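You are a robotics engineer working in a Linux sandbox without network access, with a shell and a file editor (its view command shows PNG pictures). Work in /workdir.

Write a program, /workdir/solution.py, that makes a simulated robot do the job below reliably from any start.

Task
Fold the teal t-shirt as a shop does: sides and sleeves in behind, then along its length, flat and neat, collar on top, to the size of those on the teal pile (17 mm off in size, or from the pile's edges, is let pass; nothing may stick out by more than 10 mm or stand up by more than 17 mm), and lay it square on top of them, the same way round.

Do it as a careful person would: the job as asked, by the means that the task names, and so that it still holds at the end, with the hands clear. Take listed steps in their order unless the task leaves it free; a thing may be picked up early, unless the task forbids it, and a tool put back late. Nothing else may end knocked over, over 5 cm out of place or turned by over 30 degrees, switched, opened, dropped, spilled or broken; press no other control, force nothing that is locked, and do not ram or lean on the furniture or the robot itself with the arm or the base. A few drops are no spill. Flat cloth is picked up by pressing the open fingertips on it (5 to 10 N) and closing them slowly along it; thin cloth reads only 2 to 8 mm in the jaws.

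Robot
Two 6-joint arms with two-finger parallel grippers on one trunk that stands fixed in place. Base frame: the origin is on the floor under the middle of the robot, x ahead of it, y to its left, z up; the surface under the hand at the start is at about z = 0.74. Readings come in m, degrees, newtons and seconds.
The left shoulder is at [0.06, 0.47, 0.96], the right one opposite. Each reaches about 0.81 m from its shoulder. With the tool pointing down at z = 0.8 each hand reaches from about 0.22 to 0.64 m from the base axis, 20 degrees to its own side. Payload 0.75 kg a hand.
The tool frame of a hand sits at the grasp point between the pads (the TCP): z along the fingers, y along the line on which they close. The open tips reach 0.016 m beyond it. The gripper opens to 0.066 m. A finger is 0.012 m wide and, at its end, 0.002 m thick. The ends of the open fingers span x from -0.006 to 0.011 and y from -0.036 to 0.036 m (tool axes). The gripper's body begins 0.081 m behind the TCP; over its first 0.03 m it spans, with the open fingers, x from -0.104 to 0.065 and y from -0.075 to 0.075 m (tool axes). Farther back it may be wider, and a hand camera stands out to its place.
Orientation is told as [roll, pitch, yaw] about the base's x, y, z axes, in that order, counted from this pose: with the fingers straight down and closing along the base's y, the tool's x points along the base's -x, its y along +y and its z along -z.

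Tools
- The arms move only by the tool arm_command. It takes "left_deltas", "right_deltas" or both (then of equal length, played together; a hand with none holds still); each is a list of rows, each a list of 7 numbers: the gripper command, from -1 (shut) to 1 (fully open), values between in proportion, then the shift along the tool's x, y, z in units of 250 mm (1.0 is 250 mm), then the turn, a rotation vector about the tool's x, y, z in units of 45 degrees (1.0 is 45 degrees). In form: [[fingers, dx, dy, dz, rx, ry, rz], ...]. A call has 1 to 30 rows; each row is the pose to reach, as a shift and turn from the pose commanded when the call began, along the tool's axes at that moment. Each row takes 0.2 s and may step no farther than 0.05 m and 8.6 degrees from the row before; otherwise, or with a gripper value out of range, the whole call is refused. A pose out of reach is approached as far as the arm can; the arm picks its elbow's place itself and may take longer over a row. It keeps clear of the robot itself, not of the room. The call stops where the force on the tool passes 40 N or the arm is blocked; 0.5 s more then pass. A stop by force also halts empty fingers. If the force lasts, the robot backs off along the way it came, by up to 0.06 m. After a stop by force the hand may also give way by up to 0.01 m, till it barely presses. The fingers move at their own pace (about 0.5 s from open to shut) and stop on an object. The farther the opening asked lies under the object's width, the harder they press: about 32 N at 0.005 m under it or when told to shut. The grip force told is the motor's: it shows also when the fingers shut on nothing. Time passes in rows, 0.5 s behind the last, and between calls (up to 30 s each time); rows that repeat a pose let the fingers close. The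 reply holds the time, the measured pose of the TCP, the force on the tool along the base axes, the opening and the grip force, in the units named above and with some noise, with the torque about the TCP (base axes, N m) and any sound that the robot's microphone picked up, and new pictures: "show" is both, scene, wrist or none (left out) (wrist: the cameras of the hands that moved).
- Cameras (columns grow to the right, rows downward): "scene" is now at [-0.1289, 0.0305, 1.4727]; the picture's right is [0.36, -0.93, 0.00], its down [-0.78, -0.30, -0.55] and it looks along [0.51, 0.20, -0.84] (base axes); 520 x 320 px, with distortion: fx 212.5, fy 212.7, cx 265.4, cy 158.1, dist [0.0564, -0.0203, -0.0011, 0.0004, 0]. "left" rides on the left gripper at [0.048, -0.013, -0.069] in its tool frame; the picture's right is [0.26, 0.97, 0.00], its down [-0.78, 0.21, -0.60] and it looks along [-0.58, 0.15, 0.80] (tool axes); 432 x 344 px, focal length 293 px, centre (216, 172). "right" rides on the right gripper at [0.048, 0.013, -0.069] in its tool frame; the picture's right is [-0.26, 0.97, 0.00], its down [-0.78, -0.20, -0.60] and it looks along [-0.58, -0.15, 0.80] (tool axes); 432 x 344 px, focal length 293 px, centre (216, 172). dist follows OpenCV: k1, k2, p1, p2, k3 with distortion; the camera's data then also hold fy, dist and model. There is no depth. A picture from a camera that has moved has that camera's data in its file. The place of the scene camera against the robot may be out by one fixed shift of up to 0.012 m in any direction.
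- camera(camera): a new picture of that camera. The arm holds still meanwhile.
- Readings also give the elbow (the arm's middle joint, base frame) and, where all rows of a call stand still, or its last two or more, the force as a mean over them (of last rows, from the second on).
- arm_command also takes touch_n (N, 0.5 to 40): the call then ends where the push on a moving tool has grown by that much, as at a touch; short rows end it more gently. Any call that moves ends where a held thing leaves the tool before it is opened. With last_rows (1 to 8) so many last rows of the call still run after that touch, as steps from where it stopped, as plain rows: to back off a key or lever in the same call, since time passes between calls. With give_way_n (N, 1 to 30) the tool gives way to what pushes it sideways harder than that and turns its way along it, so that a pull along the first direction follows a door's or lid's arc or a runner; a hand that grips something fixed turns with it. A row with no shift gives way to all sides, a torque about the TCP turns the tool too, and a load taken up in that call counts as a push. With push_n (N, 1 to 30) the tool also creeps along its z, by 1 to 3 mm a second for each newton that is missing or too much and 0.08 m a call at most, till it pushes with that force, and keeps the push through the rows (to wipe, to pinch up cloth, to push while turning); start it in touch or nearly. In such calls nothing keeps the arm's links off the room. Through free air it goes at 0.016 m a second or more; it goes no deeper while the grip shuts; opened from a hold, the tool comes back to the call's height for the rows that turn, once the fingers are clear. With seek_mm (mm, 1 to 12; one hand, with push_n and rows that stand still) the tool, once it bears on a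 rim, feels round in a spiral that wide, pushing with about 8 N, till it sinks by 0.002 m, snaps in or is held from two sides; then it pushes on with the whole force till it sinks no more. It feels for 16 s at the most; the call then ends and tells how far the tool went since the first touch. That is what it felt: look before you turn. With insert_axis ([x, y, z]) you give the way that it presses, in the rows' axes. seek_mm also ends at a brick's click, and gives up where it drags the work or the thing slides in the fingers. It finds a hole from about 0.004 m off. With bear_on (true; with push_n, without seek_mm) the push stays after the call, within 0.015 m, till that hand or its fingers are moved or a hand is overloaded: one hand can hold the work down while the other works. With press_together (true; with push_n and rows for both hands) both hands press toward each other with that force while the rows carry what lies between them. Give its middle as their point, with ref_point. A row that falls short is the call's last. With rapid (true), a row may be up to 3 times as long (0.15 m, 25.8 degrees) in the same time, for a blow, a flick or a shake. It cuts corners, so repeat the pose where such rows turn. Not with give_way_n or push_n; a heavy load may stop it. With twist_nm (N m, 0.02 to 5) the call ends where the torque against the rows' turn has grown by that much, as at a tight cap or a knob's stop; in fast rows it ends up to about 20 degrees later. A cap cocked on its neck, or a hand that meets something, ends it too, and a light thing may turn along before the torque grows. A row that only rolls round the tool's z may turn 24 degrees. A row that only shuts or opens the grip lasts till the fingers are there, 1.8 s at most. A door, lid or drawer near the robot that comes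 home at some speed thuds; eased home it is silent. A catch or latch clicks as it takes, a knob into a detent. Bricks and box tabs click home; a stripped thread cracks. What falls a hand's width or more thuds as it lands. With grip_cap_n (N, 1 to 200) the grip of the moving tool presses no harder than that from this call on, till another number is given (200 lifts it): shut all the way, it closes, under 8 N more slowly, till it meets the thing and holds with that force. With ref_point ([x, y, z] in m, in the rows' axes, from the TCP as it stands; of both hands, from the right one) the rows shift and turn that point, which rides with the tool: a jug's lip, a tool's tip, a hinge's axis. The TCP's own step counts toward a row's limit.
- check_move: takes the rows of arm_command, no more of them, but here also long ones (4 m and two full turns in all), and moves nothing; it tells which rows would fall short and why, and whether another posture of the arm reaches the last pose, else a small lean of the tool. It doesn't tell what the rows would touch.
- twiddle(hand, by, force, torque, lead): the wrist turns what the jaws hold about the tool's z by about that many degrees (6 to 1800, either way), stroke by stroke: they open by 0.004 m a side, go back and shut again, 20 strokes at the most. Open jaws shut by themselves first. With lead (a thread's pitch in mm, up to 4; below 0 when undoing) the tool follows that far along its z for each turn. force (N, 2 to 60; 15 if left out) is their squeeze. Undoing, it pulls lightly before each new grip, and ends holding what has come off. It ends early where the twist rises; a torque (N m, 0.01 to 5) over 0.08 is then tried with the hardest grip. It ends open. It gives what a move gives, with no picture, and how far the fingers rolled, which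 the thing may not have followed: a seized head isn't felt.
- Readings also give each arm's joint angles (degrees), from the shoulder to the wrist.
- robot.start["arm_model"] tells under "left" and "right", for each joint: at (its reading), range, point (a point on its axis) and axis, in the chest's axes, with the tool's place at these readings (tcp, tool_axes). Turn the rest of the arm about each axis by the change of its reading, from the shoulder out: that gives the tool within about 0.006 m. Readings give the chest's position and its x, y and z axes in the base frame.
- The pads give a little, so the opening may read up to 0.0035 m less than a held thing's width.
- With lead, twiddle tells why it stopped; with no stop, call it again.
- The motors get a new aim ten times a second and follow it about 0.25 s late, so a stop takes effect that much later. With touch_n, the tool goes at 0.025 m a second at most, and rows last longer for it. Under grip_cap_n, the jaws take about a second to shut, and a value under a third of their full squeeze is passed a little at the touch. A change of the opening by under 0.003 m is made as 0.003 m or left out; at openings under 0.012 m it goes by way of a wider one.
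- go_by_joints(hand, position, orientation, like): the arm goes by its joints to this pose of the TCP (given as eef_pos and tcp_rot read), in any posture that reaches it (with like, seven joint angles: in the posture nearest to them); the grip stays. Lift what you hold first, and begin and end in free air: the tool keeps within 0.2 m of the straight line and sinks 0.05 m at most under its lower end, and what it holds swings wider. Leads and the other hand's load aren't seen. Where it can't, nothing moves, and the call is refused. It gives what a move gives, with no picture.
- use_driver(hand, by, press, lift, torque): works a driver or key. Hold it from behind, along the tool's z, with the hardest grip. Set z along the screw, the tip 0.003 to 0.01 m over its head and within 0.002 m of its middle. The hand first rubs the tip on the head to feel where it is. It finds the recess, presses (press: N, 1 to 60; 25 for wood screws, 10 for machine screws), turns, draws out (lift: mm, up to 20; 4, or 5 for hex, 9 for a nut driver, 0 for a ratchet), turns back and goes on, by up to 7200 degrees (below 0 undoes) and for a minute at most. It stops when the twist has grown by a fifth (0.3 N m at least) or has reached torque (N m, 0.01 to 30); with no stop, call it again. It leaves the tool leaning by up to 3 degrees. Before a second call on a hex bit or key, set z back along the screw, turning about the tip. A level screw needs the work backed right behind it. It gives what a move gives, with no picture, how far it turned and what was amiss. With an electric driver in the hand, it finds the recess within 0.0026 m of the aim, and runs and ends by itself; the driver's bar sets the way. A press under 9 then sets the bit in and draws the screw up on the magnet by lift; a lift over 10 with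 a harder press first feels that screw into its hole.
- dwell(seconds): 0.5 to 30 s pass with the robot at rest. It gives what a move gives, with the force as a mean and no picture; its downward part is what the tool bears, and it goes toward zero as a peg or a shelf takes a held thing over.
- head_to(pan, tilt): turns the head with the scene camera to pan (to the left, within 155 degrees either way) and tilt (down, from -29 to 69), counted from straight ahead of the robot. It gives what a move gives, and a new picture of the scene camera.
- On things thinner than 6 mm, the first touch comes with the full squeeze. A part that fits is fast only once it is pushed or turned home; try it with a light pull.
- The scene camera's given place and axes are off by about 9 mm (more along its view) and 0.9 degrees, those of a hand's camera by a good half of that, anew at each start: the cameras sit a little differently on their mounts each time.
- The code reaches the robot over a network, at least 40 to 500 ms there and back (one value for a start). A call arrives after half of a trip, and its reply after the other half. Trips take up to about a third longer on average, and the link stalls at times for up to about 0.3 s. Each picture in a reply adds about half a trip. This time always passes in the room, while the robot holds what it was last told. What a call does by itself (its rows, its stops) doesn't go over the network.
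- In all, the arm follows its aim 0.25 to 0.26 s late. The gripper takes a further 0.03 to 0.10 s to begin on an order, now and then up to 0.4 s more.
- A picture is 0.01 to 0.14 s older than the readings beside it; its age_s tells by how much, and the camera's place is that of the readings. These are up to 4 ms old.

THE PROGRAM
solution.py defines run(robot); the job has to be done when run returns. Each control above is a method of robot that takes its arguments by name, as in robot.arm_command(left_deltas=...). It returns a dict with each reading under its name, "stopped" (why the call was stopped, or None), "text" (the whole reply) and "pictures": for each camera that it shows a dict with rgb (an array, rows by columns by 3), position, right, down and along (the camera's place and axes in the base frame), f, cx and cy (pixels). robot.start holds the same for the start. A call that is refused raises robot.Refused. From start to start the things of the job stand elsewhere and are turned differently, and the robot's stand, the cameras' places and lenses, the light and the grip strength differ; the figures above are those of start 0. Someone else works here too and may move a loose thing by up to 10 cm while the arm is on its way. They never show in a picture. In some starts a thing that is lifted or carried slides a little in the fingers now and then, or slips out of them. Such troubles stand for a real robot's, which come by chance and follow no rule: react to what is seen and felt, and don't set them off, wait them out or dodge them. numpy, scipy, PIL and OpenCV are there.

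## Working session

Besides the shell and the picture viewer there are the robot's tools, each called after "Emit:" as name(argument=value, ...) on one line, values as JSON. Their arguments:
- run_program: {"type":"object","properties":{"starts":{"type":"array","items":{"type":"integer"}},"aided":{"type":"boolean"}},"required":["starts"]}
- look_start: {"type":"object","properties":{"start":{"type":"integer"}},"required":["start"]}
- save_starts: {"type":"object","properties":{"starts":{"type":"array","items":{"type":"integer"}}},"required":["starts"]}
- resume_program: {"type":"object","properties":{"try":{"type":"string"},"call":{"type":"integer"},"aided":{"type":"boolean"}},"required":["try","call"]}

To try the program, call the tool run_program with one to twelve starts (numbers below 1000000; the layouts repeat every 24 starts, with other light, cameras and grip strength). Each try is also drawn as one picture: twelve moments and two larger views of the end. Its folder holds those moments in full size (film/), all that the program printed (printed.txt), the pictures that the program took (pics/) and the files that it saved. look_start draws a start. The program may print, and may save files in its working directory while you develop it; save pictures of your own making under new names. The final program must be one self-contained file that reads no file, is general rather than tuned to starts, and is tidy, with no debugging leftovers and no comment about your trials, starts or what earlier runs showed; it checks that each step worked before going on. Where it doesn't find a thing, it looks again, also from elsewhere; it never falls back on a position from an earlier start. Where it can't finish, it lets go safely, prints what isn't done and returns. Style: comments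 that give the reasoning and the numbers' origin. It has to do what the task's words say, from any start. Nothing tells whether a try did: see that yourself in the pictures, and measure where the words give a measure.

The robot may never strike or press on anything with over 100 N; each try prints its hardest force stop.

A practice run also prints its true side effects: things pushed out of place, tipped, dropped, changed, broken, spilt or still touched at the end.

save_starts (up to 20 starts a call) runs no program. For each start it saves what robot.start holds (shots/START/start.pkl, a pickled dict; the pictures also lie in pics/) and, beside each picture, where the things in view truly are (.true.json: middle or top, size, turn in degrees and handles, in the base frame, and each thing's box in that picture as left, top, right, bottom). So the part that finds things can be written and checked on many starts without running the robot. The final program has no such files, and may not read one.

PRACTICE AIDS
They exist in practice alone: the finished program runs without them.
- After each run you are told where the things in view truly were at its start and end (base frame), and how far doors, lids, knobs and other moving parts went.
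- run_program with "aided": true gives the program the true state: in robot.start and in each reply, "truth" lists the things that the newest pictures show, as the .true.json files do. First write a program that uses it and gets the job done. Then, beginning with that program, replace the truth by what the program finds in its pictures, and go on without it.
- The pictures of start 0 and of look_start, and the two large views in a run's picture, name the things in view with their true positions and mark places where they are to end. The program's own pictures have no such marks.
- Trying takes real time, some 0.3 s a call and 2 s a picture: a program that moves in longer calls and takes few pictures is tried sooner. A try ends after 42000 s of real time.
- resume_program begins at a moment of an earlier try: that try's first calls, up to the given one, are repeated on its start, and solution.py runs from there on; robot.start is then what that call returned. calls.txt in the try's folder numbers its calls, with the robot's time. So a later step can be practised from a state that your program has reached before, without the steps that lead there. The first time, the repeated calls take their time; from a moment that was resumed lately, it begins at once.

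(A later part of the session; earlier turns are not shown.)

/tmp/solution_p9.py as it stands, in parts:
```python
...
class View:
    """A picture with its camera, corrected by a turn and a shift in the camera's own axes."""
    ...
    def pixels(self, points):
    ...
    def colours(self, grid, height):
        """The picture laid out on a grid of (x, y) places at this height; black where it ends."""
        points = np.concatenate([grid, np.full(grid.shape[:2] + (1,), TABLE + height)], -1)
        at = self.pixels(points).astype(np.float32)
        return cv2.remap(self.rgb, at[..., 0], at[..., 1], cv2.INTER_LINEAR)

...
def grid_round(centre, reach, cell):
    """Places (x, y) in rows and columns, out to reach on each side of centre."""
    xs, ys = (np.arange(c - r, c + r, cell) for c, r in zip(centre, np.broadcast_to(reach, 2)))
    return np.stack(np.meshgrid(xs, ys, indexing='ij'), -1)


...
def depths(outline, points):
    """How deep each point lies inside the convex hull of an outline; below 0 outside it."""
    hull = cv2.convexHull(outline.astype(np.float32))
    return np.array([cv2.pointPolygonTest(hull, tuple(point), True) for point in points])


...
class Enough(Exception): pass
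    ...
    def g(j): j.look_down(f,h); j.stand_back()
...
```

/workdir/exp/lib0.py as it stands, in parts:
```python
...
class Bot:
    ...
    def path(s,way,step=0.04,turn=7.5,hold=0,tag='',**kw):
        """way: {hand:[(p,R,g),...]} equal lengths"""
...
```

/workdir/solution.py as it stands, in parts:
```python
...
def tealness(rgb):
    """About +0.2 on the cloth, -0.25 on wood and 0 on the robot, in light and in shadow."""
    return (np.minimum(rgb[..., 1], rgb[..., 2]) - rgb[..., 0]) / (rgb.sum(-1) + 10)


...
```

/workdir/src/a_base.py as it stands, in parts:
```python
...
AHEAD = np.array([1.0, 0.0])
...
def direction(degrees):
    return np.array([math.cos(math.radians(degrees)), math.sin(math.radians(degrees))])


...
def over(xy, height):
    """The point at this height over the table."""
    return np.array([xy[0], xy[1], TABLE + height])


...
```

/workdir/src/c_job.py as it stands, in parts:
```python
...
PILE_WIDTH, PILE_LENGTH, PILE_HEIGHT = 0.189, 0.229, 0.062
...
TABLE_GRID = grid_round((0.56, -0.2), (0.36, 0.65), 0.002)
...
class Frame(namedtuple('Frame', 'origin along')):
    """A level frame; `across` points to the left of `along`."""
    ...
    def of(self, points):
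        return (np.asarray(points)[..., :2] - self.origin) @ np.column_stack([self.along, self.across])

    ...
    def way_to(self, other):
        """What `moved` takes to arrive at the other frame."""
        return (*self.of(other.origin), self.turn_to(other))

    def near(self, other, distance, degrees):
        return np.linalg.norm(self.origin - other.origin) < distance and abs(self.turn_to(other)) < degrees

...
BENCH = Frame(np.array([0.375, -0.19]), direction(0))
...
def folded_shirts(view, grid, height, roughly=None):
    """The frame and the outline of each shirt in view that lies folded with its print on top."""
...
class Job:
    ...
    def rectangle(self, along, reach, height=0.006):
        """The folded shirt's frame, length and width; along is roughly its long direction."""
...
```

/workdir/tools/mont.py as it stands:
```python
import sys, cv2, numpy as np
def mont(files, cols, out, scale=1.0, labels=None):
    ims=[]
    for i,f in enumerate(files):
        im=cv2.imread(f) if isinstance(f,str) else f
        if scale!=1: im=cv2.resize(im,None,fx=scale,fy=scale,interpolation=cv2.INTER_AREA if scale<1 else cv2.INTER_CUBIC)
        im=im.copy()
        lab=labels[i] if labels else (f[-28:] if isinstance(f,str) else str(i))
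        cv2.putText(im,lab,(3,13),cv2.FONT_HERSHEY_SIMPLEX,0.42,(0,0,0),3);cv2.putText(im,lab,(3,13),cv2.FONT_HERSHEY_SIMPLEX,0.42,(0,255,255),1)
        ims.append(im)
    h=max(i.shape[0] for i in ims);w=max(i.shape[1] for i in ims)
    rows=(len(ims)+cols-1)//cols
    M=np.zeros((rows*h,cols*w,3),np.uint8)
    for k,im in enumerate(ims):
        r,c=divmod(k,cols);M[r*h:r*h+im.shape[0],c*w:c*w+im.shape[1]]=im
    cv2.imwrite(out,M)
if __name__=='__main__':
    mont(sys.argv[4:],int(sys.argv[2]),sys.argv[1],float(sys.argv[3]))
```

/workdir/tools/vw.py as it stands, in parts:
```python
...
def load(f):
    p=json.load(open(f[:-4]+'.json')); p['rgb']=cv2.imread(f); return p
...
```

Emit:
run_program(starts=[389,390,391,392,393,394,395,396,404,405,406,407], aided=false)

```text
start 389: the program ran to its end; ended at 359 s after 119 calls; force stops 0; side effects: none; picture: runs/101_start389/film.png
truly, at the start (base frame, m): teal t-shirt middle [0.4, -0.067, 0.768], its own corners (two of the hem, then the upper outer ends) [[0.336, -0.052, 0.742], [0.368, -0.138, 0.742], [0.4, -0.164, 0.741], [0.352, 0.013, 0.741]], the middle of its top edge [0.5, -0.083, 0.742], 20% lying open; folded teal t-shirt middle [0.392, -0.641, 0.792], turned -77.0 degrees; folded teal t-shirt middle [0.398, -0.644, 0.771], turned -75.0 degrees; folded teal t-shirt middle [0.402, -0.635, 0.75], turned -78.0 degrees
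truly, at the end (base frame, m): teal t-shirt middle [0.385, -0.648, 0.815], its own corners (two of the hem, then the upper outer ends) [[0.492, -0.562, 0.809], [0.465, -0.682, 0.814], [0.428, -0.588, 0.822], [0.408, -0.7, 0.81]], the middle of its top edge [0.492, -0.624, 0.804], 26% lying open; folded teal t-shirt middle [0.4, -0.643, 0.792], turned -74.0 degrees; folded teal t-shirt middle [0.407, -0.649, 0.771], turned -73.0 degrees; folded teal t-shirt middle [0.41, -0.643, 0.75], turned -73.0 degrees
Done: the shirt lies folded on the pile.

start 390: the program ran to its end; ended at 2224 s after 726 calls; force stops 0; side effects: none; picture: runs/101_start390/film.png
truly, at the start (base frame, m): teal t-shirt middle [0.457, 0.142, 0.768], its own corners (two of the hem, then the upper outer ends) [[0.392, 0.152, 0.742], [0.431, 0.069, 0.742], [0.465, 0.046, 0.741], [0.403, 0.218, 0.741]], the middle of its top edge [0.558, 0.134, 0.742], 21% lying open; folded teal t-shirt middle [0.473, -0.405, 0.792], turned -57.0 degrees; folded teal t-shirt middle [0.479, -0.413, 0.771], turned -56.0 degrees; folded teal t-shirt middle [0.48, -0.405, 0.75], turned -59.0 degrees
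truly, at the end (base frame, m): teal t-shirt middle [0.456, -0.399, 0.815], its own corners (two of the hem, then the upper outer ends) [[0.509, -0.292, 0.804], [0.55, -0.437, 0.814], [0.49, -0.333, 0.821], [0.491, -0.422, 0.812]], the middle of its top edge [0.551, -0.33, 0.804], 28% lying open; folded teal t-shirt middle [0.464, -0.391, 0.792], turned -55.0 degrees; folded teal t-shirt middle [0.47, -0.397, 0.771], turned -55.0 degrees; folded teal t-shirt middle [0.472, -0.392, 0.75], turned -54.0 degrees
Starting over, since a side of the shirt sticks out.
Starting over, since a corner is not where it was seen.
Starting over, since a corner is not where it was seen.
Starting over, since the shirt does not come to lie flat.
Done: the shirt lies folded on the pile.

start 391: the program ran to its end; ended at 2282 s after 806 calls; force stops 0; side effects: none; picture: runs/101_start391/film.png
truly, at the start (base frame, m): teal t-shirt middle [0.464, -0.069, 0.768], its own corners (two of the hem, then the upper outer ends) [[0.412, -0.03, 0.742], [0.407, -0.121, 0.742], [0.425, -0.158, 0.741], [0.454, 0.023, 0.741]], the middle of its top edge [0.549, -0.125, 0.742], 20% lying open; folded teal t-shirt middle [0.427, -0.647, 0.792], turned -112.0 degrees; folded teal t-shirt middle [0.426, -0.655, 0.771], turned -110.0 degrees
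truly, at the end (base frame, m): teal t-shirt middle [0.383, -0.637, 0.814], its own corners (two of the hem, then the upper outer ends) [[0.486, -0.643, 0.806], [0.456, -0.726, 0.807], [0.452, -0.608, 0.822], [0.367, -0.65, 0.807]], the middle of its top edge [0.489, -0.678, 0.804], 26% lying open; folded teal t-shirt middle [0.387, -0.647, 0.792], turned -116.0 degrees; folded teal t-shirt middle [0.389, -0.649, 0.771], turned -115.0 degrees; folded teal t-shirt middle [0.391, -0.649, 0.75], turned -114.0 degrees
Starting over, since a side of the shirt sticks out.
Starting over, since a side of the shirt sticks out.
Starting over, since the shirt did not come open.
Stopped, since the pile is not back in its place. Not done: putting the pile back.
The pile may not be in its place, since the pile is not back in its place.

start 392: the program ran to its end; ended at 351 s after 118 calls; force stops 0; side effects: none; picture: runs/101_start392/film.png
truly, at the start (base frame, m): teal t-shirt middle [0.381, -0.036, 0.768], its own corners (two of the hem, then the upper outer ends) [[0.33, 0.005, 0.742], [0.321, -0.086, 0.742], [0.338, -0.123, 0.741], [0.373, 0.057, 0.741]], the middle of its top edge [0.464, -0.095, 0.742], 20% lying open
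truly, at the end (base frame, m): teal t-shirt middle [0.328, -0.503, 0.815], its own corners (two of the hem, then the upper outer ends) [[0.421, -0.436, 0.807], [0.416, -0.513, 0.812], [0.357, -0.438, 0.824], [0.373, -0.555, 0.82]], the middle of its top edge [0.434, -0.466, 0.804], 26% lying open; folded teal t-shirt middle [0.335, -0.507, 0.792], turned -77.0 degrees; folded teal t-shirt middle [0.341, -0.509, 0.771], turned -74.0 degrees; folded teal t-shirt middle [0.344, -0.501, 0.75], turned -75.0 degrees
Done: the shirt lies folded on the pile.

start 393: the program ran to its end; ended at 375 s after 131 calls; force stops 0; side effects: none; picture: runs/101_start393/film.png
truly, at the start (base frame, m): teal t-shirt middle [0.358, -0.017, 0.768], its own corners (two of the hem, then the upper outer ends) [[0.307, 0.025, 0.742], [0.298, -0.067, 0.742], [0.315, -0.104, 0.741], [0.351, 0.076, 0.741]], the middle of its top edge [0.441, -0.076, 0.742], 21% lying open
truly, at the end (base frame, m): teal t-shirt middle [0.54, -0.605, 0.814], its own corners (two of the hem, then the upper outer ends) [[0.65, -0.641, 0.807], [0.599, -0.707, 0.807], [0.585, -0.582, 0.815], [0.505, -0.684, 0.806]], the middle of its top edge [0.636, -0.66, 0.806], 26% lying open
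Done: the shirt lies folded on the pile.

start 394: the program ran to its end; ended at 336 s after 109 calls; force stops 0; side effects: none; picture: runs/101_start394/film.png
truly, at the start (base frame, m): teal t-shirt middle [0.392, 0.057, 0.768], its own corners (two of the hem, then the upper outer ends) [[0.333, 0.086, 0.742], [0.345, -0.005, 0.742], [0.37, -0.037, 0.741], [0.364, 0.146, 0.741]], the middle of its top edge [0.486, 0.018, 0.742], 20% lying open; folded teal t-shirt middle [0.401, -0.423, 0.792], turned -119.0 degrees; folded teal t-shirt middle [0.398, -0.426, 0.771], turned -118.0 degrees; folded teal t-shirt middle [0.406, -0.424, 0.75], turned -121.0 degrees
truly, at the end (base frame, m): teal t-shirt middle [0.385, -0.405, 0.814], its own corners (two of the hem, then the upper outer ends) [[0.499, -0.408, 0.808], [0.458, -0.504, 0.804], [0.448, -0.373, 0.822], [0.393, -0.469, 0.811]], the middle of its top edge [0.482, -0.448, 0.806], 26% lying open; folded teal t-shirt middle [0.384, -0.412, 0.792], turned -113.0 degrees; folded teal t-shirt middle [0.385, -0.42, 0.771], turned -111.0 degrees; folded teal t-shirt middle [0.392, -0.415, 0.75], turned -112.0 degrees
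Done: the shirt lies folded on the pile.

start 395: the program ran to its end; ended at 344 s after 110 calls; force stops 0; side effects: none; picture: runs/101_start395/film.png
truly, at the start (base frame, m): teal t-shirt middle [0.446, 0.076, 0.768], its own corners (two of the hem, then the upper outer ends) [[0.381, 0.069, 0.742], [0.44, -0.001, 0.742], [0.478, -0.015, 0.741], [0.375, 0.136, 0.741]], the middle of its top edge [0.546, 0.094, 0.742], 20% lying open; folded teal t-shirt middle [0.354, -0.384, 0.792], turned -82.0 degrees; folded teal t-shirt middle [0.36, -0.385, 0.771], turned -81.0 degrees; folded teal t-shirt middle [0.365, -0.379, 0.75], turned -84.0 degrees
truly, at the end (base frame, m): teal t-shirt middle [0.352, -0.386, 0.816], its own corners (two of the hem, then the upper outer ends) [[0.457, -0.339, 0.805], [0.441, -0.424, 0.808], [0.392, -0.32, 0.822], [0.399, -0.441, 0.821]], the middle of its top edge [0.464, -0.379, 0.803], 25% lying open; folded teal t-shirt middle [0.35, -0.391, 0.792], turned -86.0 degrees; folded teal t-shirt middle [0.357, -0.395, 0.771], turned -85.0 degrees; folded teal t-shirt middle [0.362, -0.391, 0.75], turned -87.0 degrees
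Done: the shirt lies folded on the pile.

start 396: the program ran to its end; ended at 327 s after 115 calls; force stops 0; side effects: none; picture: runs/101_start396/film.png
truly, at the start (base frame, m): teal t-shirt middle [0.519, 0.007, 0.768], its own corners (two of the hem, then the upper outer ends) [[0.463, 0.041, 0.742], [0.469, -0.051, 0.742], [0.491, -0.085, 0.741], [0.497, 0.098, 0.741]], the middle of its top edge [0.611, -0.037, 0.742], 20% lying open; folded teal t-shirt middle [0.481, -0.469, 0.792], turned -102.0 degrees
truly, at the end (base frame, m): teal t-shirt middle [0.475, -0.46, 0.814], its own corners (two of the hem, then the upper outer ends) [[0.582, -0.454, 0.807], [0.561, -0.521, 0.808], [0.542, -0.422, 0.82], [0.478, -0.521, 0.812]], the middle of its top edge [0.586, -0.49, 0.804], 26% lying open; folded teal t-shirt middle [0.48, -0.466, 0.792], turned -104.0 degrees; folded teal t-shirt middle [0.481, -0.479, 0.771], turned -103.0 degrees; folded teal t-shirt middle [0.482, -0.473, 0.75], turned -105.0 degrees
Done: the shirt lies folded on the pile.

start 404: the program ran to its end; ended at 295 s after 111 calls; force stops 0; side effects: none; picture: runs/101_start404/film.png
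truly, at the start (base frame, m): teal t-shirt middle [0.454, -0.021, 0.768], its own corners (two of the hem, then the upper outer ends) [[0.395, 0.007, 0.742], [0.408, -0.084, 0.742], [0.433, -0.116, 0.741], [0.425, 0.068, 0.741]], the middle of its top edge [0.549, -0.059, 0.742], 21% lying open; folded teal t-shirt middle [0.474, -0.459, 0.792], turned -77.0 degrees; folded teal t-shirt middle [0.48, -0.462, 0.771], turned -75.0 degrees; folded teal t-shirt middle [0.484, -0.453, 0.75], turned -78.0 degrees
truly, at the end (base frame, m): teal t-shirt middle [0.46, -0.466, 0.814], its own corners (two of the hem, then the upper outer ends) [[0.557, -0.423, 0.808], [0.554, -0.48, 0.81], [0.492, -0.398, 0.818], [0.5, -0.512, 0.819]], the middle of its top edge [0.567, -0.471, 0.805], 26% lying open; folded teal t-shirt middle [0.462, -0.464, 0.792], turned -81.0 degrees; folded teal t-shirt middle [0.468, -0.465, 0.771], turned -80.0 degrees; folded teal t-shirt middle [0.473, -0.458, 0.75], turned -82.0 degrees
Done: the shirt lies folded on the pile.

start 405: the program ran to its end; ended at 317 s after 116 calls; force stops 0; side effects: none; picture: runs/101_start405/film.png
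truly, at the start (base frame, m): teal t-shirt middle [0.458, -0.099, 0.768], its own corners (two of the hem, then the upper outer ends) [[0.396, -0.079, 0.742], [0.421, -0.167, 0.742], [0.45, -0.196, 0.741], [0.418, -0.015, 0.741]], the middle of its top edge [0.557, -0.124, 0.742], 20% lying open
truly, at the end (base frame, m): teal t-shirt middle [0.41, -0.555, 0.815], its own corners (two of the hem, then the upper outer ends) [[0.506, -0.481, 0.808], [0.511, -0.574, 0.808], [0.445, -0.493, 0.823], [0.431, -0.622, 0.812]], the middle of its top edge [0.52, -0.533, 0.804], 26% lying open; folded teal t-shirt middle [0.418, -0.549, 0.792], turned -78.0 degrees; folded teal t-shirt middle [0.426, -0.549, 0.771], turned -78.0 degrees; folded teal t-shirt middle [0.43, -0.544, 0.75], turned -79.0 degrees
Done: the shirt lies folded on the pile.

start 406: the program ran to its end; ended at 2233 s after 792 calls; force stops 0; side effects: none; picture: runs/101_start406/film.png
truly, at the start (base frame, m): teal t-shirt middle [0.426, 0.014, 0.768], its own corners (two of the hem, then the upper outer ends) [[0.369, 0.045, 0.742], [0.377, -0.046, 0.742], [0.401, -0.079, 0.741], [0.401, 0.104, 0.741]], the middle of its top edge [0.519, -0.027, 0.742], 21% lying open; folded teal t-shirt middle [0.35, -0.425, 0.792], turned -73.0 degrees; folded teal t-shirt middle [0.357, -0.43, 0.771], turned -72.0 degrees; folded teal t-shirt middle [0.36, -0.42, 0.75], turned -74.0 degrees
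truly, at the end (base frame, m): teal t-shirt middle [0.432, 0.045, 0.749], its own corners (two of the hem, then the upper outer ends) [[0.554, -0.147, 0.742], [0.573, 0.043, 0.744], [0.411, 0.23, 0.755], [0.33, -0.126, 0.764]], the middle of its top edge [0.36, 0.11, 0.761], 63% lying open; folded teal t-shirt middle [0.365, -0.42, 0.792], turned -86.0 degrees; folded teal t-shirt middle [0.372, -0.422, 0.771], turned -86.0 degrees; folded teal t-shirt middle [0.374, -0.42, 0.75], turned -84.0 degrees
Starting over, since the shirt does not come to lie flat.
Starting over, since the shirt does not lie square on the pile.
Starting over, since the folded shirt is larger than those of the pile.
Starting over, since the shirt does not lie square on the pile.
Stopped, since the shirt did not come open. Not done: spreading the shirt anew, folding the first side in, folding the second side in, folding the shirt along its length, turning the folded shirt, fetching the pile, laying the shirt square on the pile.

start 407: the program ran to its end; ended at 369 s after 116 calls; force stops 0; side effects: none; picture: runs/101_start407/film.png
truly, at the start (base frame, m): teal t-shirt middle [0.482, 0.154, 0.768], its own corners (two of the hem, then the upper outer ends) [[0.431, 0.194, 0.742], [0.424, 0.102, 0.742], [0.443, 0.065, 0.741], [0.472, 0.246, 0.741]], the middle of its top edge [0.567, 0.097, 0.742], 21% lying open
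truly, at the end (base frame, m): teal t-shirt middle [0.445, -0.489, 0.814], its own corners (two of the hem, then the upper outer ends) [[0.527, -0.431, 0.808], [0.538, -0.501, 0.809], [0.487, -0.418, 0.818], [0.478, -0.535, 0.818]], the middle of its top edge [0.557, -0.451, 0.804], 27% lying open; folded teal t-shirt middle [0.453, -0.484, 0.792], turned -76.0 degrees; folded teal t-shirt middle [0.461, -0.488, 0.771], turned -75.0 degrees; folded teal t-shirt middle [0.465, -0.481, 0.75], turned -76.0 degrees
Done: the shirt lies folded on the pile.
```

```bash
cd /workdir && for d in runs/101_start*; do echo $d $(ls $d/pics | wc -l) $(stat -c %y $d/pics/000_scene.png | cut -c12-19) $(stat -c %y $d/film.png | cut -c12-19); done; ls runs/101_start389/film; cat > tools/g0.py <<'E'
exec(open('tools/core.py').read())
import json,os
def pic(d,name):
    p=json.load(open(f'{d}/pics/{name}.json')); p['rgb']=cv2.imread(f'{d}/pics/{name}.png')[...,::-1]; return p
def names(d,cam): return sorted((os.path.basename(f)[:-4] for f in glob.glob(f'{d}/pics/*_{cam}.png')),key=lambda n:int(n.split('_')[0]))
def dirs(run,starts=None):
    for d in sorted(glob.glob(f'/workdir/runs/{run}_start*'),key=lambda d:int(d.split('start')[-1])):
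        s=int(d.split('start')[-1])
        if not starts or s in starts: yield s,d
mm=lambda v:np.round(1000*np.asarray(v)).astype(int)
E
cat > tools/g1.py <<'E'
exec(open('tools/g0.py').read())
ims=[];labs=[]
for s,d in dirs(sys.argv[1]):
    downs=[n for n in names(d,'right') if (lambda p:p['along'][2]<-0.99 and p['position'][2]>1.18)(json.load(open(f'{d}/pics/{n}.json')))]
    for a,b in zip(downs[::2],downs[1::2]):
        out=[]
        for n,h in ((a,PILE_HEIGHT),(b,PILE_HEIGHT+0.013)):
            V=View(pic(d,n)); F=[x for x in folded_shirts(V,grid_round(BENCH.origin,0.2,0.001),h,AHEAD) if x[0].near(BENCH,0.12,25)]
            out.append(F[0] if F else None)
        if None in out: print(s,a,b,'none'); continue
        (g,bare),(f,o)=out; sc=np.clip(0.218/np.ptp(g.of(bare)[:,0]),0.97,1.05)
        o2=np.vstack([f.origin,o[depths(bare,o)<0]]); q=sc*g.of(o2); w=sc*f.of(o2); al=sc*g.of(o)
        print(s,b,'scale',round(sc,3),'ends',mm([-q[:,0].min()-0.1145,q[:,0].max()-0.1145]),'L,R',mm([q[:,1].max()-0.0945,-q[:,1].min()-0.0945]),'size',mm(np.ptp(q,axis=0)),'all',mm(np.ptp(al,axis=0)),'own L,R',mm([w[:,1].max(),-w[:,1].min()]),'print',np.round(np.array(g.way_to(f))*(1000,1000,1)))
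        k=0.001; u,v=np.meshgrid(np.arange(0.15,-0.15,-k),np.arange(0.13,-0.13,-k),indexing='ij'); G=g.origin+(u[...,None]*g.along+v[...,None]*g.across)/sc
        im=np.ascontiguousarray(np.clip(V.colours(G,h)*1.2,0,255).astype(np.uint8)[...,::-1])
        for m,c in ((0,(0,255,255)),(0.017,(0,0,255))):
            cv2.rectangle(im,(round((0.13-0.0945-m)/k),round((0.15-0.1145-m)/k)),(round((0.13+0.0945+m)/k),round((0.15+0.1145+m)/k)),c,1)
        ims.append(im); labs.append(f'{s}.{b[:-6]}'+(' last' if b==downs[-1] else ''))
mont(ims,6,'/tmp/a.png',1.0,labs)
E
python3 tools/g1.py 101
```

```text
runs/101_start389 264 00:00:00 00:00:00
runs/101_start390 1114 00:00:00 00:00:00
runs/101_start391 1230 00:00:00 00:00:00
runs/101_start392 272 00:00:00 00:00:00
runs/101_start393 278 00:00:00 00:00:00
runs/101_start394 252 00:00:00 00:00:00
runs/101_start395 258 00:00:00 00:00:00
runs/101_start396 258 00:00:00 00:00:00
runs/101_start404 258 00:00:00 00:00:00
runs/101_start405 264 00:00:00 00:00:00
runs/101_start406 1258 00:00:00 00:00:00
runs/101_start407 262 00:00:00 00:00:00
00_0s.png
01_20s.png
02_69s.png
03_116s.png
04_154s.png
05_193s.png
06_223s.png
07_254s.png
08_266s.png
09_277s.png
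10_332s.png
11_359s.png
389 116_right scale 1.02 ends [13 -3] L,R [-7  8] size [239 191] all [239 191] own L,R [84 98] print [-0. -1. -4.]
390 110_right scale 1.031 ends [ 9 -2] L,R [-2  7] size [236 194] all [236 194] own L,R [117  78] print [  4. -19.  -5.]
390 721_right scale 1.031 ends [11 -3] L,R [-2 10] size [236 198] all [236 198] own L,R [100  97] print [ 6. -7. -0.]
391 119_right scale 1.023 ends [-6 10] L,R [7 4] size [233 200] all [233 200] own L,R [111  91] print [13. -4. -5.]
391 272_right scale 1.023 ends [5 2] L,R [6 9] size [236 204] all [236 204] own L,R [112  92] print [  9. -12.   1.]
391 794_right scale 1.021 ends [-2  3] L,R [ 9 -9] size [230 189] all [230 192] own L,R [94 97] print [1. 5. 4.]
392 117_right scale 0.978 ends [0 3] L,R [  6 -12] size [232 184] all [232 186] own L,R [91 93] print [7. 8. 2.]
393 117_right scale 1.014 ends [-1  1] L,R [-6  5] size [229 188] all [229 188] own L,R [90 98] print [ 7. -2.  0.]
394 108_right scale 1.023 ends [-3  0] L,R [ 7 -8] size [226 188] all [226 192] own L,R [95 93] print [5. 5. 1.]
395 109_right scale 1.008 ends [-31  11] L,R [ 1 -5] size [209 184] all [234 185] own L,R [88 97] print [17.  8. -0.]
396 106_right scale 1.044 ends [3 0] L,R [-2  0] size [232 188] all [232 188] own L,R [89 98] print [8. 3. 1.]
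404 110_right scale 1.01 ends [-2 -1] L,R [-5 12] size [226 196] all [226 196] own L,R [105  80] print [ 11. -21.  -7.]
405 114_right scale 1.019 ends [ 4 -1] L,R [-15  11] size [232 185] all [232 190] own L,R [89 97] print [ 6. -6. -2.]
406 212_right scale 1.026 ends [-132   16] L,R [-28   4] size [113 165] all [240 184] own L,R [71 95] print [17. -2. -2.]
406 395_right scale 1.023 ends [4 5] L,R [ 2 12] size [238 203] all [238 203] own L,R [119  83] print [ 15. -20.  -2.]
406 546_right scale 1.019 ends [ 1 -5] L,R [-23  21] size [225 187] all [225 199] own L,R [102  89] print [  3. -19.  -8.]
407 116_right scale 1.029 ends [7 2] L,R [-2 -2] size [238 184] all [238 185] own L,R [87 93] print [11.  2.  6.]
```

View /tmp/a.png

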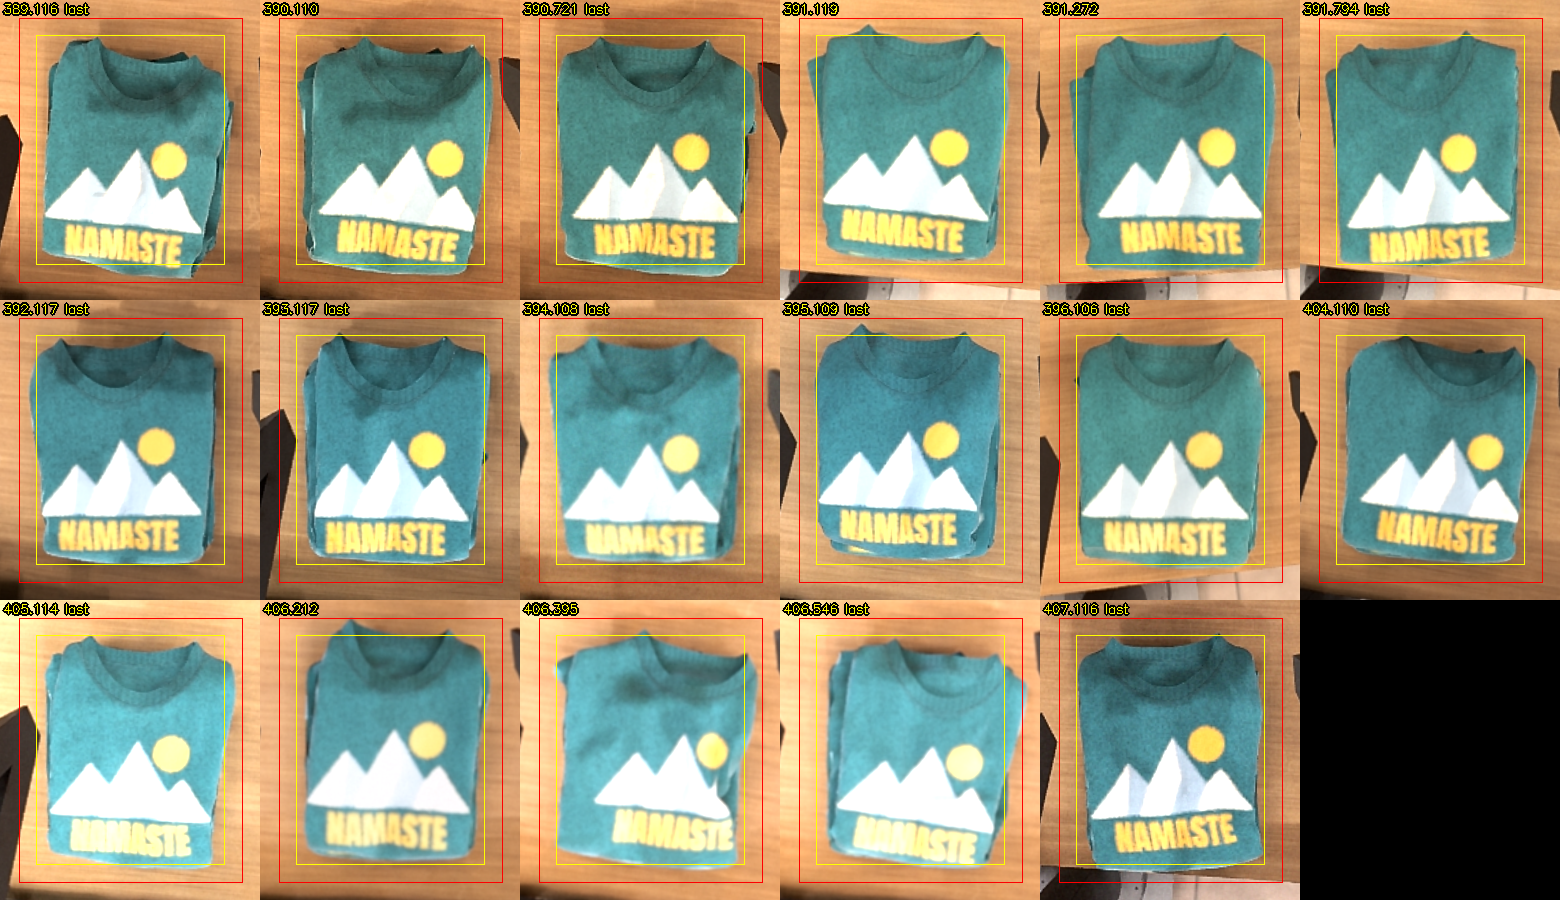

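```bash
cd /workdir && python3 -c "
import cv2,glob
im=cv2.imread('runs/101_start389/film.png'); print(im.shape, cv2.imread('runs/101_start389/film/11_359s.png').shape)"
```

```text
(1000, 1280, 3) (400, 640, 3)
```

View /workdir/runs/101_start389/film.png

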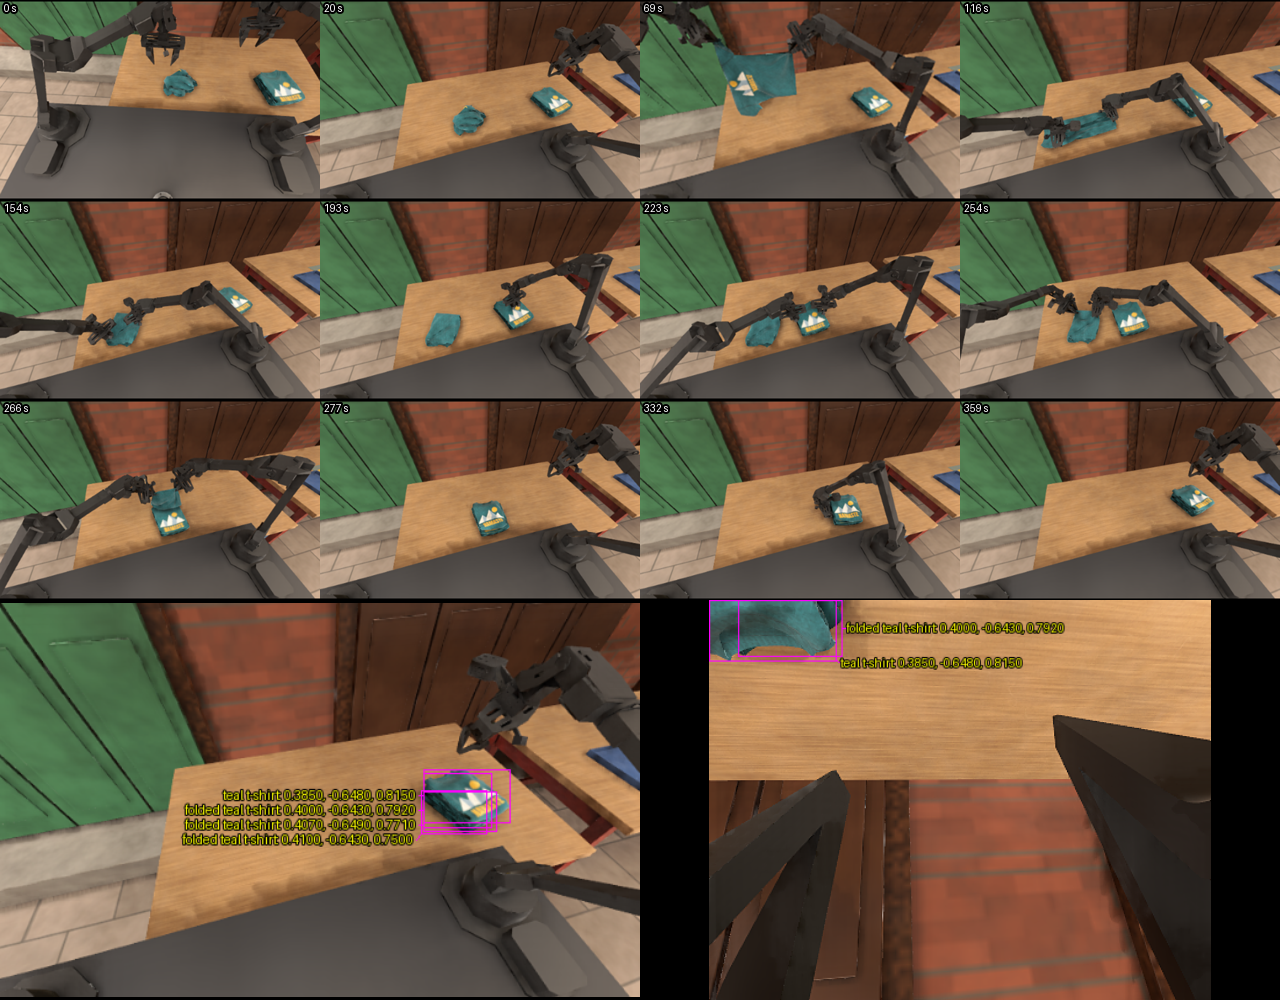

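```bash
cd /workdir && cat > tools/g2.py <<'E'
exec(open('tools/g0.py').read())
D={389:([0.385,-0.648],[[0.492,-0.562,0.809],[0.465,-0.682,0.814],[0.428,-0.588,0.822],[0.408,-0.7,0.81],[0.492,-0.624,0.804]],(0.4,-0.643,-74),(0.392,-0.641,-77)),
390:([0.456,-0.399],[[0.509,-0.292,0.804],[0.55,-0.437,0.814],[0.49,-0.333,0.821],[0.491,-0.422,0.812],[0.551,-0.33,0.804]],(0.464,-0.391,-55),(0.473,-0.405,-57)),
391:([0.383,-0.637],[[0.486,-0.643,0.806],[0.456,-0.726,0.807],[0.452,-0.608,0.822],[0.367,-0.65,0.807],[0.489,-0.678,0.804]],(0.387,-0.647,-116),(0.427,-0.647,-112)),
392:([0.328,-0.503],[[0.421,-0.436,0.807],[0.416,-0.513,0.812],[0.357,-0.438,0.824],[0.373,-0.555,0.82],[0.434,-0.466,0.804]],(0.335,-0.507,-77),None),
394:([0.385,-0.405],[[0.499,-0.408,0.808],[0.458,-0.504,0.804],[0.448,-0.373,0.822],[0.393,-0.469,0.811],[0.482,-0.448,0.806]],(0.384,-0.412,-113),(0.401,-0.423,-119)),
395:([0.352,-0.386],[[0.457,-0.339,0.805],[0.441,-0.424,0.808],[0.392,-0.32,0.822],[0.399,-0.441,0.821],[0.464,-0.379,0.803]],(0.35,-0.391,-86),(0.354,-0.384,-82)),
396:([0.475,-0.46],[[0.582,-0.454,0.807],[0.561,-0.521,0.808],[0.542,-0.422,0.82],[0.478,-0.521,0.812],[0.586,-0.49,0.804]],(0.48,-0.466,-104),(0.481,-0.469,-102)),
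404:([0.46,-0.466],[[0.557,-0.423,0.808],[0.554,-0.48,0.81],[0.492,-0.398,0.818],[0.5,-0.512,0.819],[0.567,-0.471,0.805]],(0.462,-0.464,-81),(0.474,-0.459,-77)),
405:([0.41,-0.555],[[0.506,-0.481,0.808],[0.511,-0.574,0.808],[0.445,-0.493,0.823],[0.431,-0.622,0.812],[0.52,-0.533,0.804]],(0.418,-0.549,-78),None),
407:([0.445,-0.489],[[0.527,-0.431,0.808],[0.538,-0.501,0.809],[0.487,-0.418,0.818],[0.478,-0.535,0.818],[0.557,-0.451,0.804]],(0.453,-0.484,-76),None)}
for s,(m,C,p,h) in D.items():
    f=Frame(np.array(p[:2]),direction(p[2]+90)); C=np.array(C)
    print(s,'mid',mm(f.of(m)),'hem',mm(f.of(C[:2])).tolist(),'cuffs',mm(f.of(C[2:4])).tolist(),'neck',mm(f.of(C[4])),'z',mm(C[:,2]-0.802),'pile off',h and (int(mm(math.hypot(p[0]-h[0],p[1]-h[1]))),p[2]-h[2]))
ims=[];labs=[]
for s,d in dirs('101'):
    n=names(d,'scene')[-1]; p=pic(d,n); V=View(p)
    F=folded_shirts(V,TABLE_GRID,0.088); F=[x for x in F if x[0].origin[1]<-0.3]
    u,v=V.pixels(over(F[0][0].origin,0.06)); im=cv2.imread(sorted(glob.glob(d+'/film/11_*'))[0])
    ims.append(cv2.resize(cv2.getRectSubPix(np.ascontiguousarray(p['rgb'][...,::-1]),(110,90),(float(u),float(v))),None,fx=3.4,fy=3.4,interpolation=cv2.INTER_CUBIC)); labs.append(str(s))
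mont(ims,4,'/tmp/a.png',1.0,labs)
E
python3 tools/g2.py
```

```text
389 mid [-16  -1] hem [[111, 53], [52, -55]] cuffs [[42, 45], [-8, -57]] neck [94 -7] z [ 7 12 20  8  2] pile off (8, 3)
390 mid [-11  -2] hem [[94, 55], [44, -87]] cuffs [[55, 33], [4, -41]] neck [106   0] z [ 2 12 19 10  2] pile off (17, 2)
391 mid [-8  7] hem [[87, 47], [97, -41]] cuffs [[41, 64], [-17, -11]] neck [105  17] z [ 4  5 20  5  2] pile off (40, -4)
392 mid [-6  5] hem [[100, 50], [78, -24]] cuffs [[37, 62], [26, -55]] neck [106  18] z [ 5 10 22 18  2] pile off None
394 mid [-2  7] hem [[104, 49], [104, -56]] cuffs [[44, 61], [31, -49]] neck [104   5] z [ 6  2 20  9  4] pile off (20, 6)
395 mid [2 5] hem [[110, 44], [88, -39]] cuffs [[47, 68], [45, -53]] neck [115   4] z [ 3  6 20 19  1] pile off (8, -4)
396 mid [-6  5] hem [[96, 36], [92, -34]] cuffs [[50, 58], [11, -54]] neck [109   2] z [ 5  6 18 10  2] pile off (3, -2)
404 mid [-2 -2] hem [[100, 26], [88, -30]] cuffs [[40, 60], [30, -53]] neck [103 -23] z [ 6  8 16 17  3] pile off (13, -4)
405 mid [-9 -4] hem [[100, 48], [86, -44]] cuffs [[38, 49], [-2, -74]] neck [103  -6] z [ 6  6 21 10  2] pile off None
407 mid [-9 -3] hem [[85, 34], [78, -37]] cuffs [[49, 56], [12, -56]] neck [109   7] z [ 6  7 16 16  2] pile off None
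```

View /tmp/a.png

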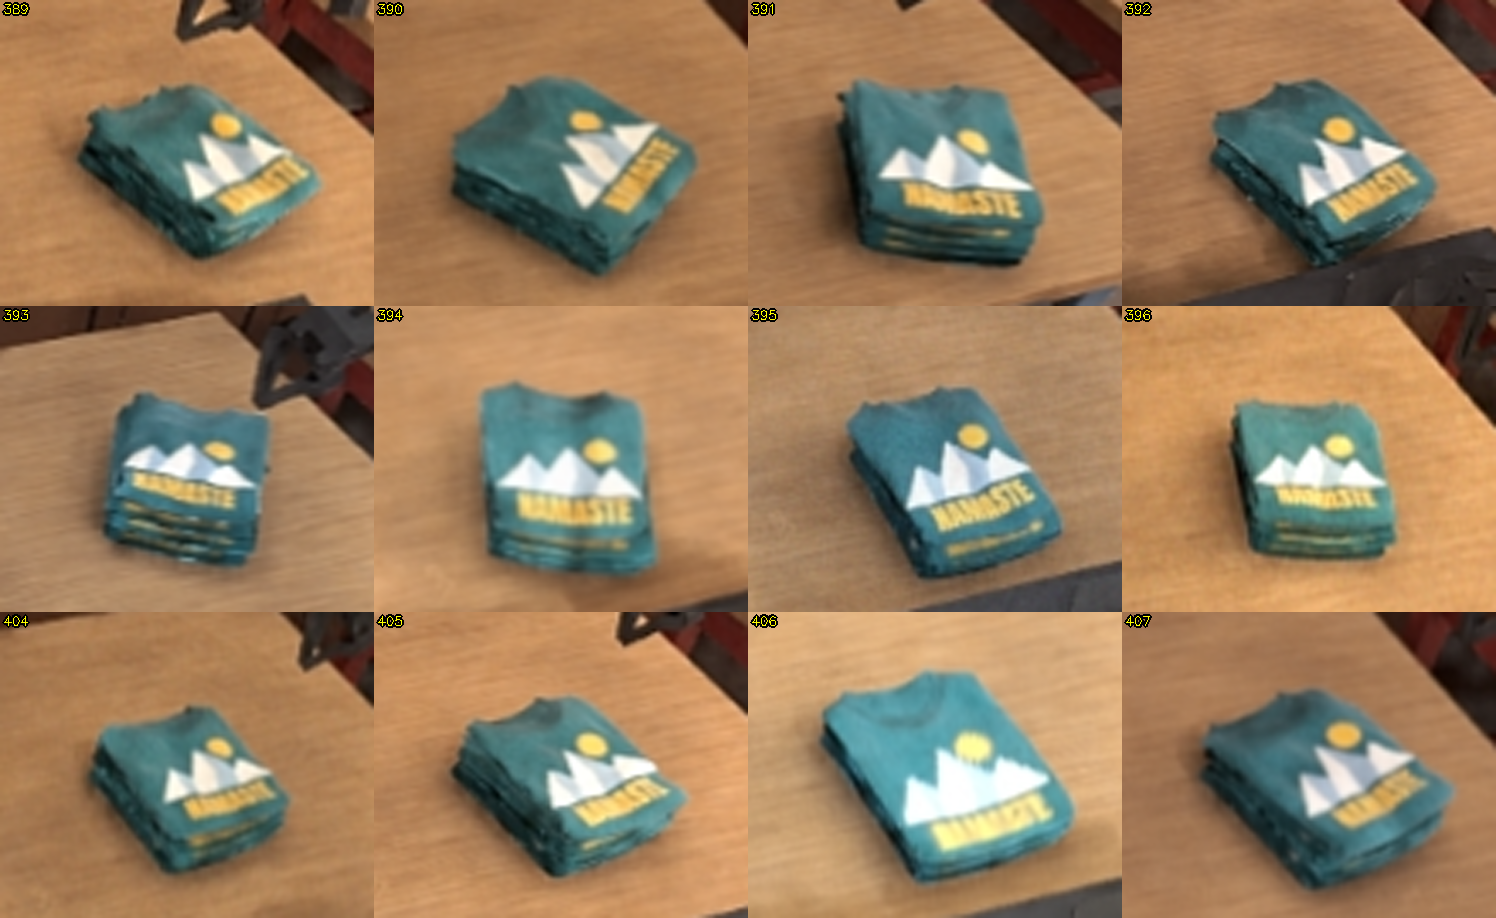

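```bash
cd /workdir && cp solution.py solution_101.py && cat > tools/g3.py <<'E'
exec(open('tools/g0.py').read())
# scene pictures taken with both hands aside
run,s=sys.argv[1],int(sys.argv[2]); lo,hi=int(sys.argv[3]),int(sys.argv[4])
d=next(dirs(run,[s]))[1]; ims=[];labs=[]; last=None
G=grid_round((0.47,0.0),(0.29,0.42),0.0038)
for n in names(d,'scene'):
    k=int(n.split('_')[0])
    if not lo<=k<=hi or os.path.exists(f'{d}/pics/{k:03d}_left.png') or os.path.exists(f'{d}/pics/{k:03d}_right.png'): continue
    c=View(pic(d,n)).colours(G,0.005); m=tealness(c)>0.07
    if last is not None and (m^last).sum()<120: continue
    last=m; ims.append(np.ascontiguousarray(np.clip(c*1.15,0,255).astype(np.uint8)[::-1,::-1,::-1])); labs.append(str(k))
print(len(ims)); mont(ims,8,'/tmp/a.png',1.0,labs)
E
python3 tools/g3.py 101 390 110 700
```

```text
85
```

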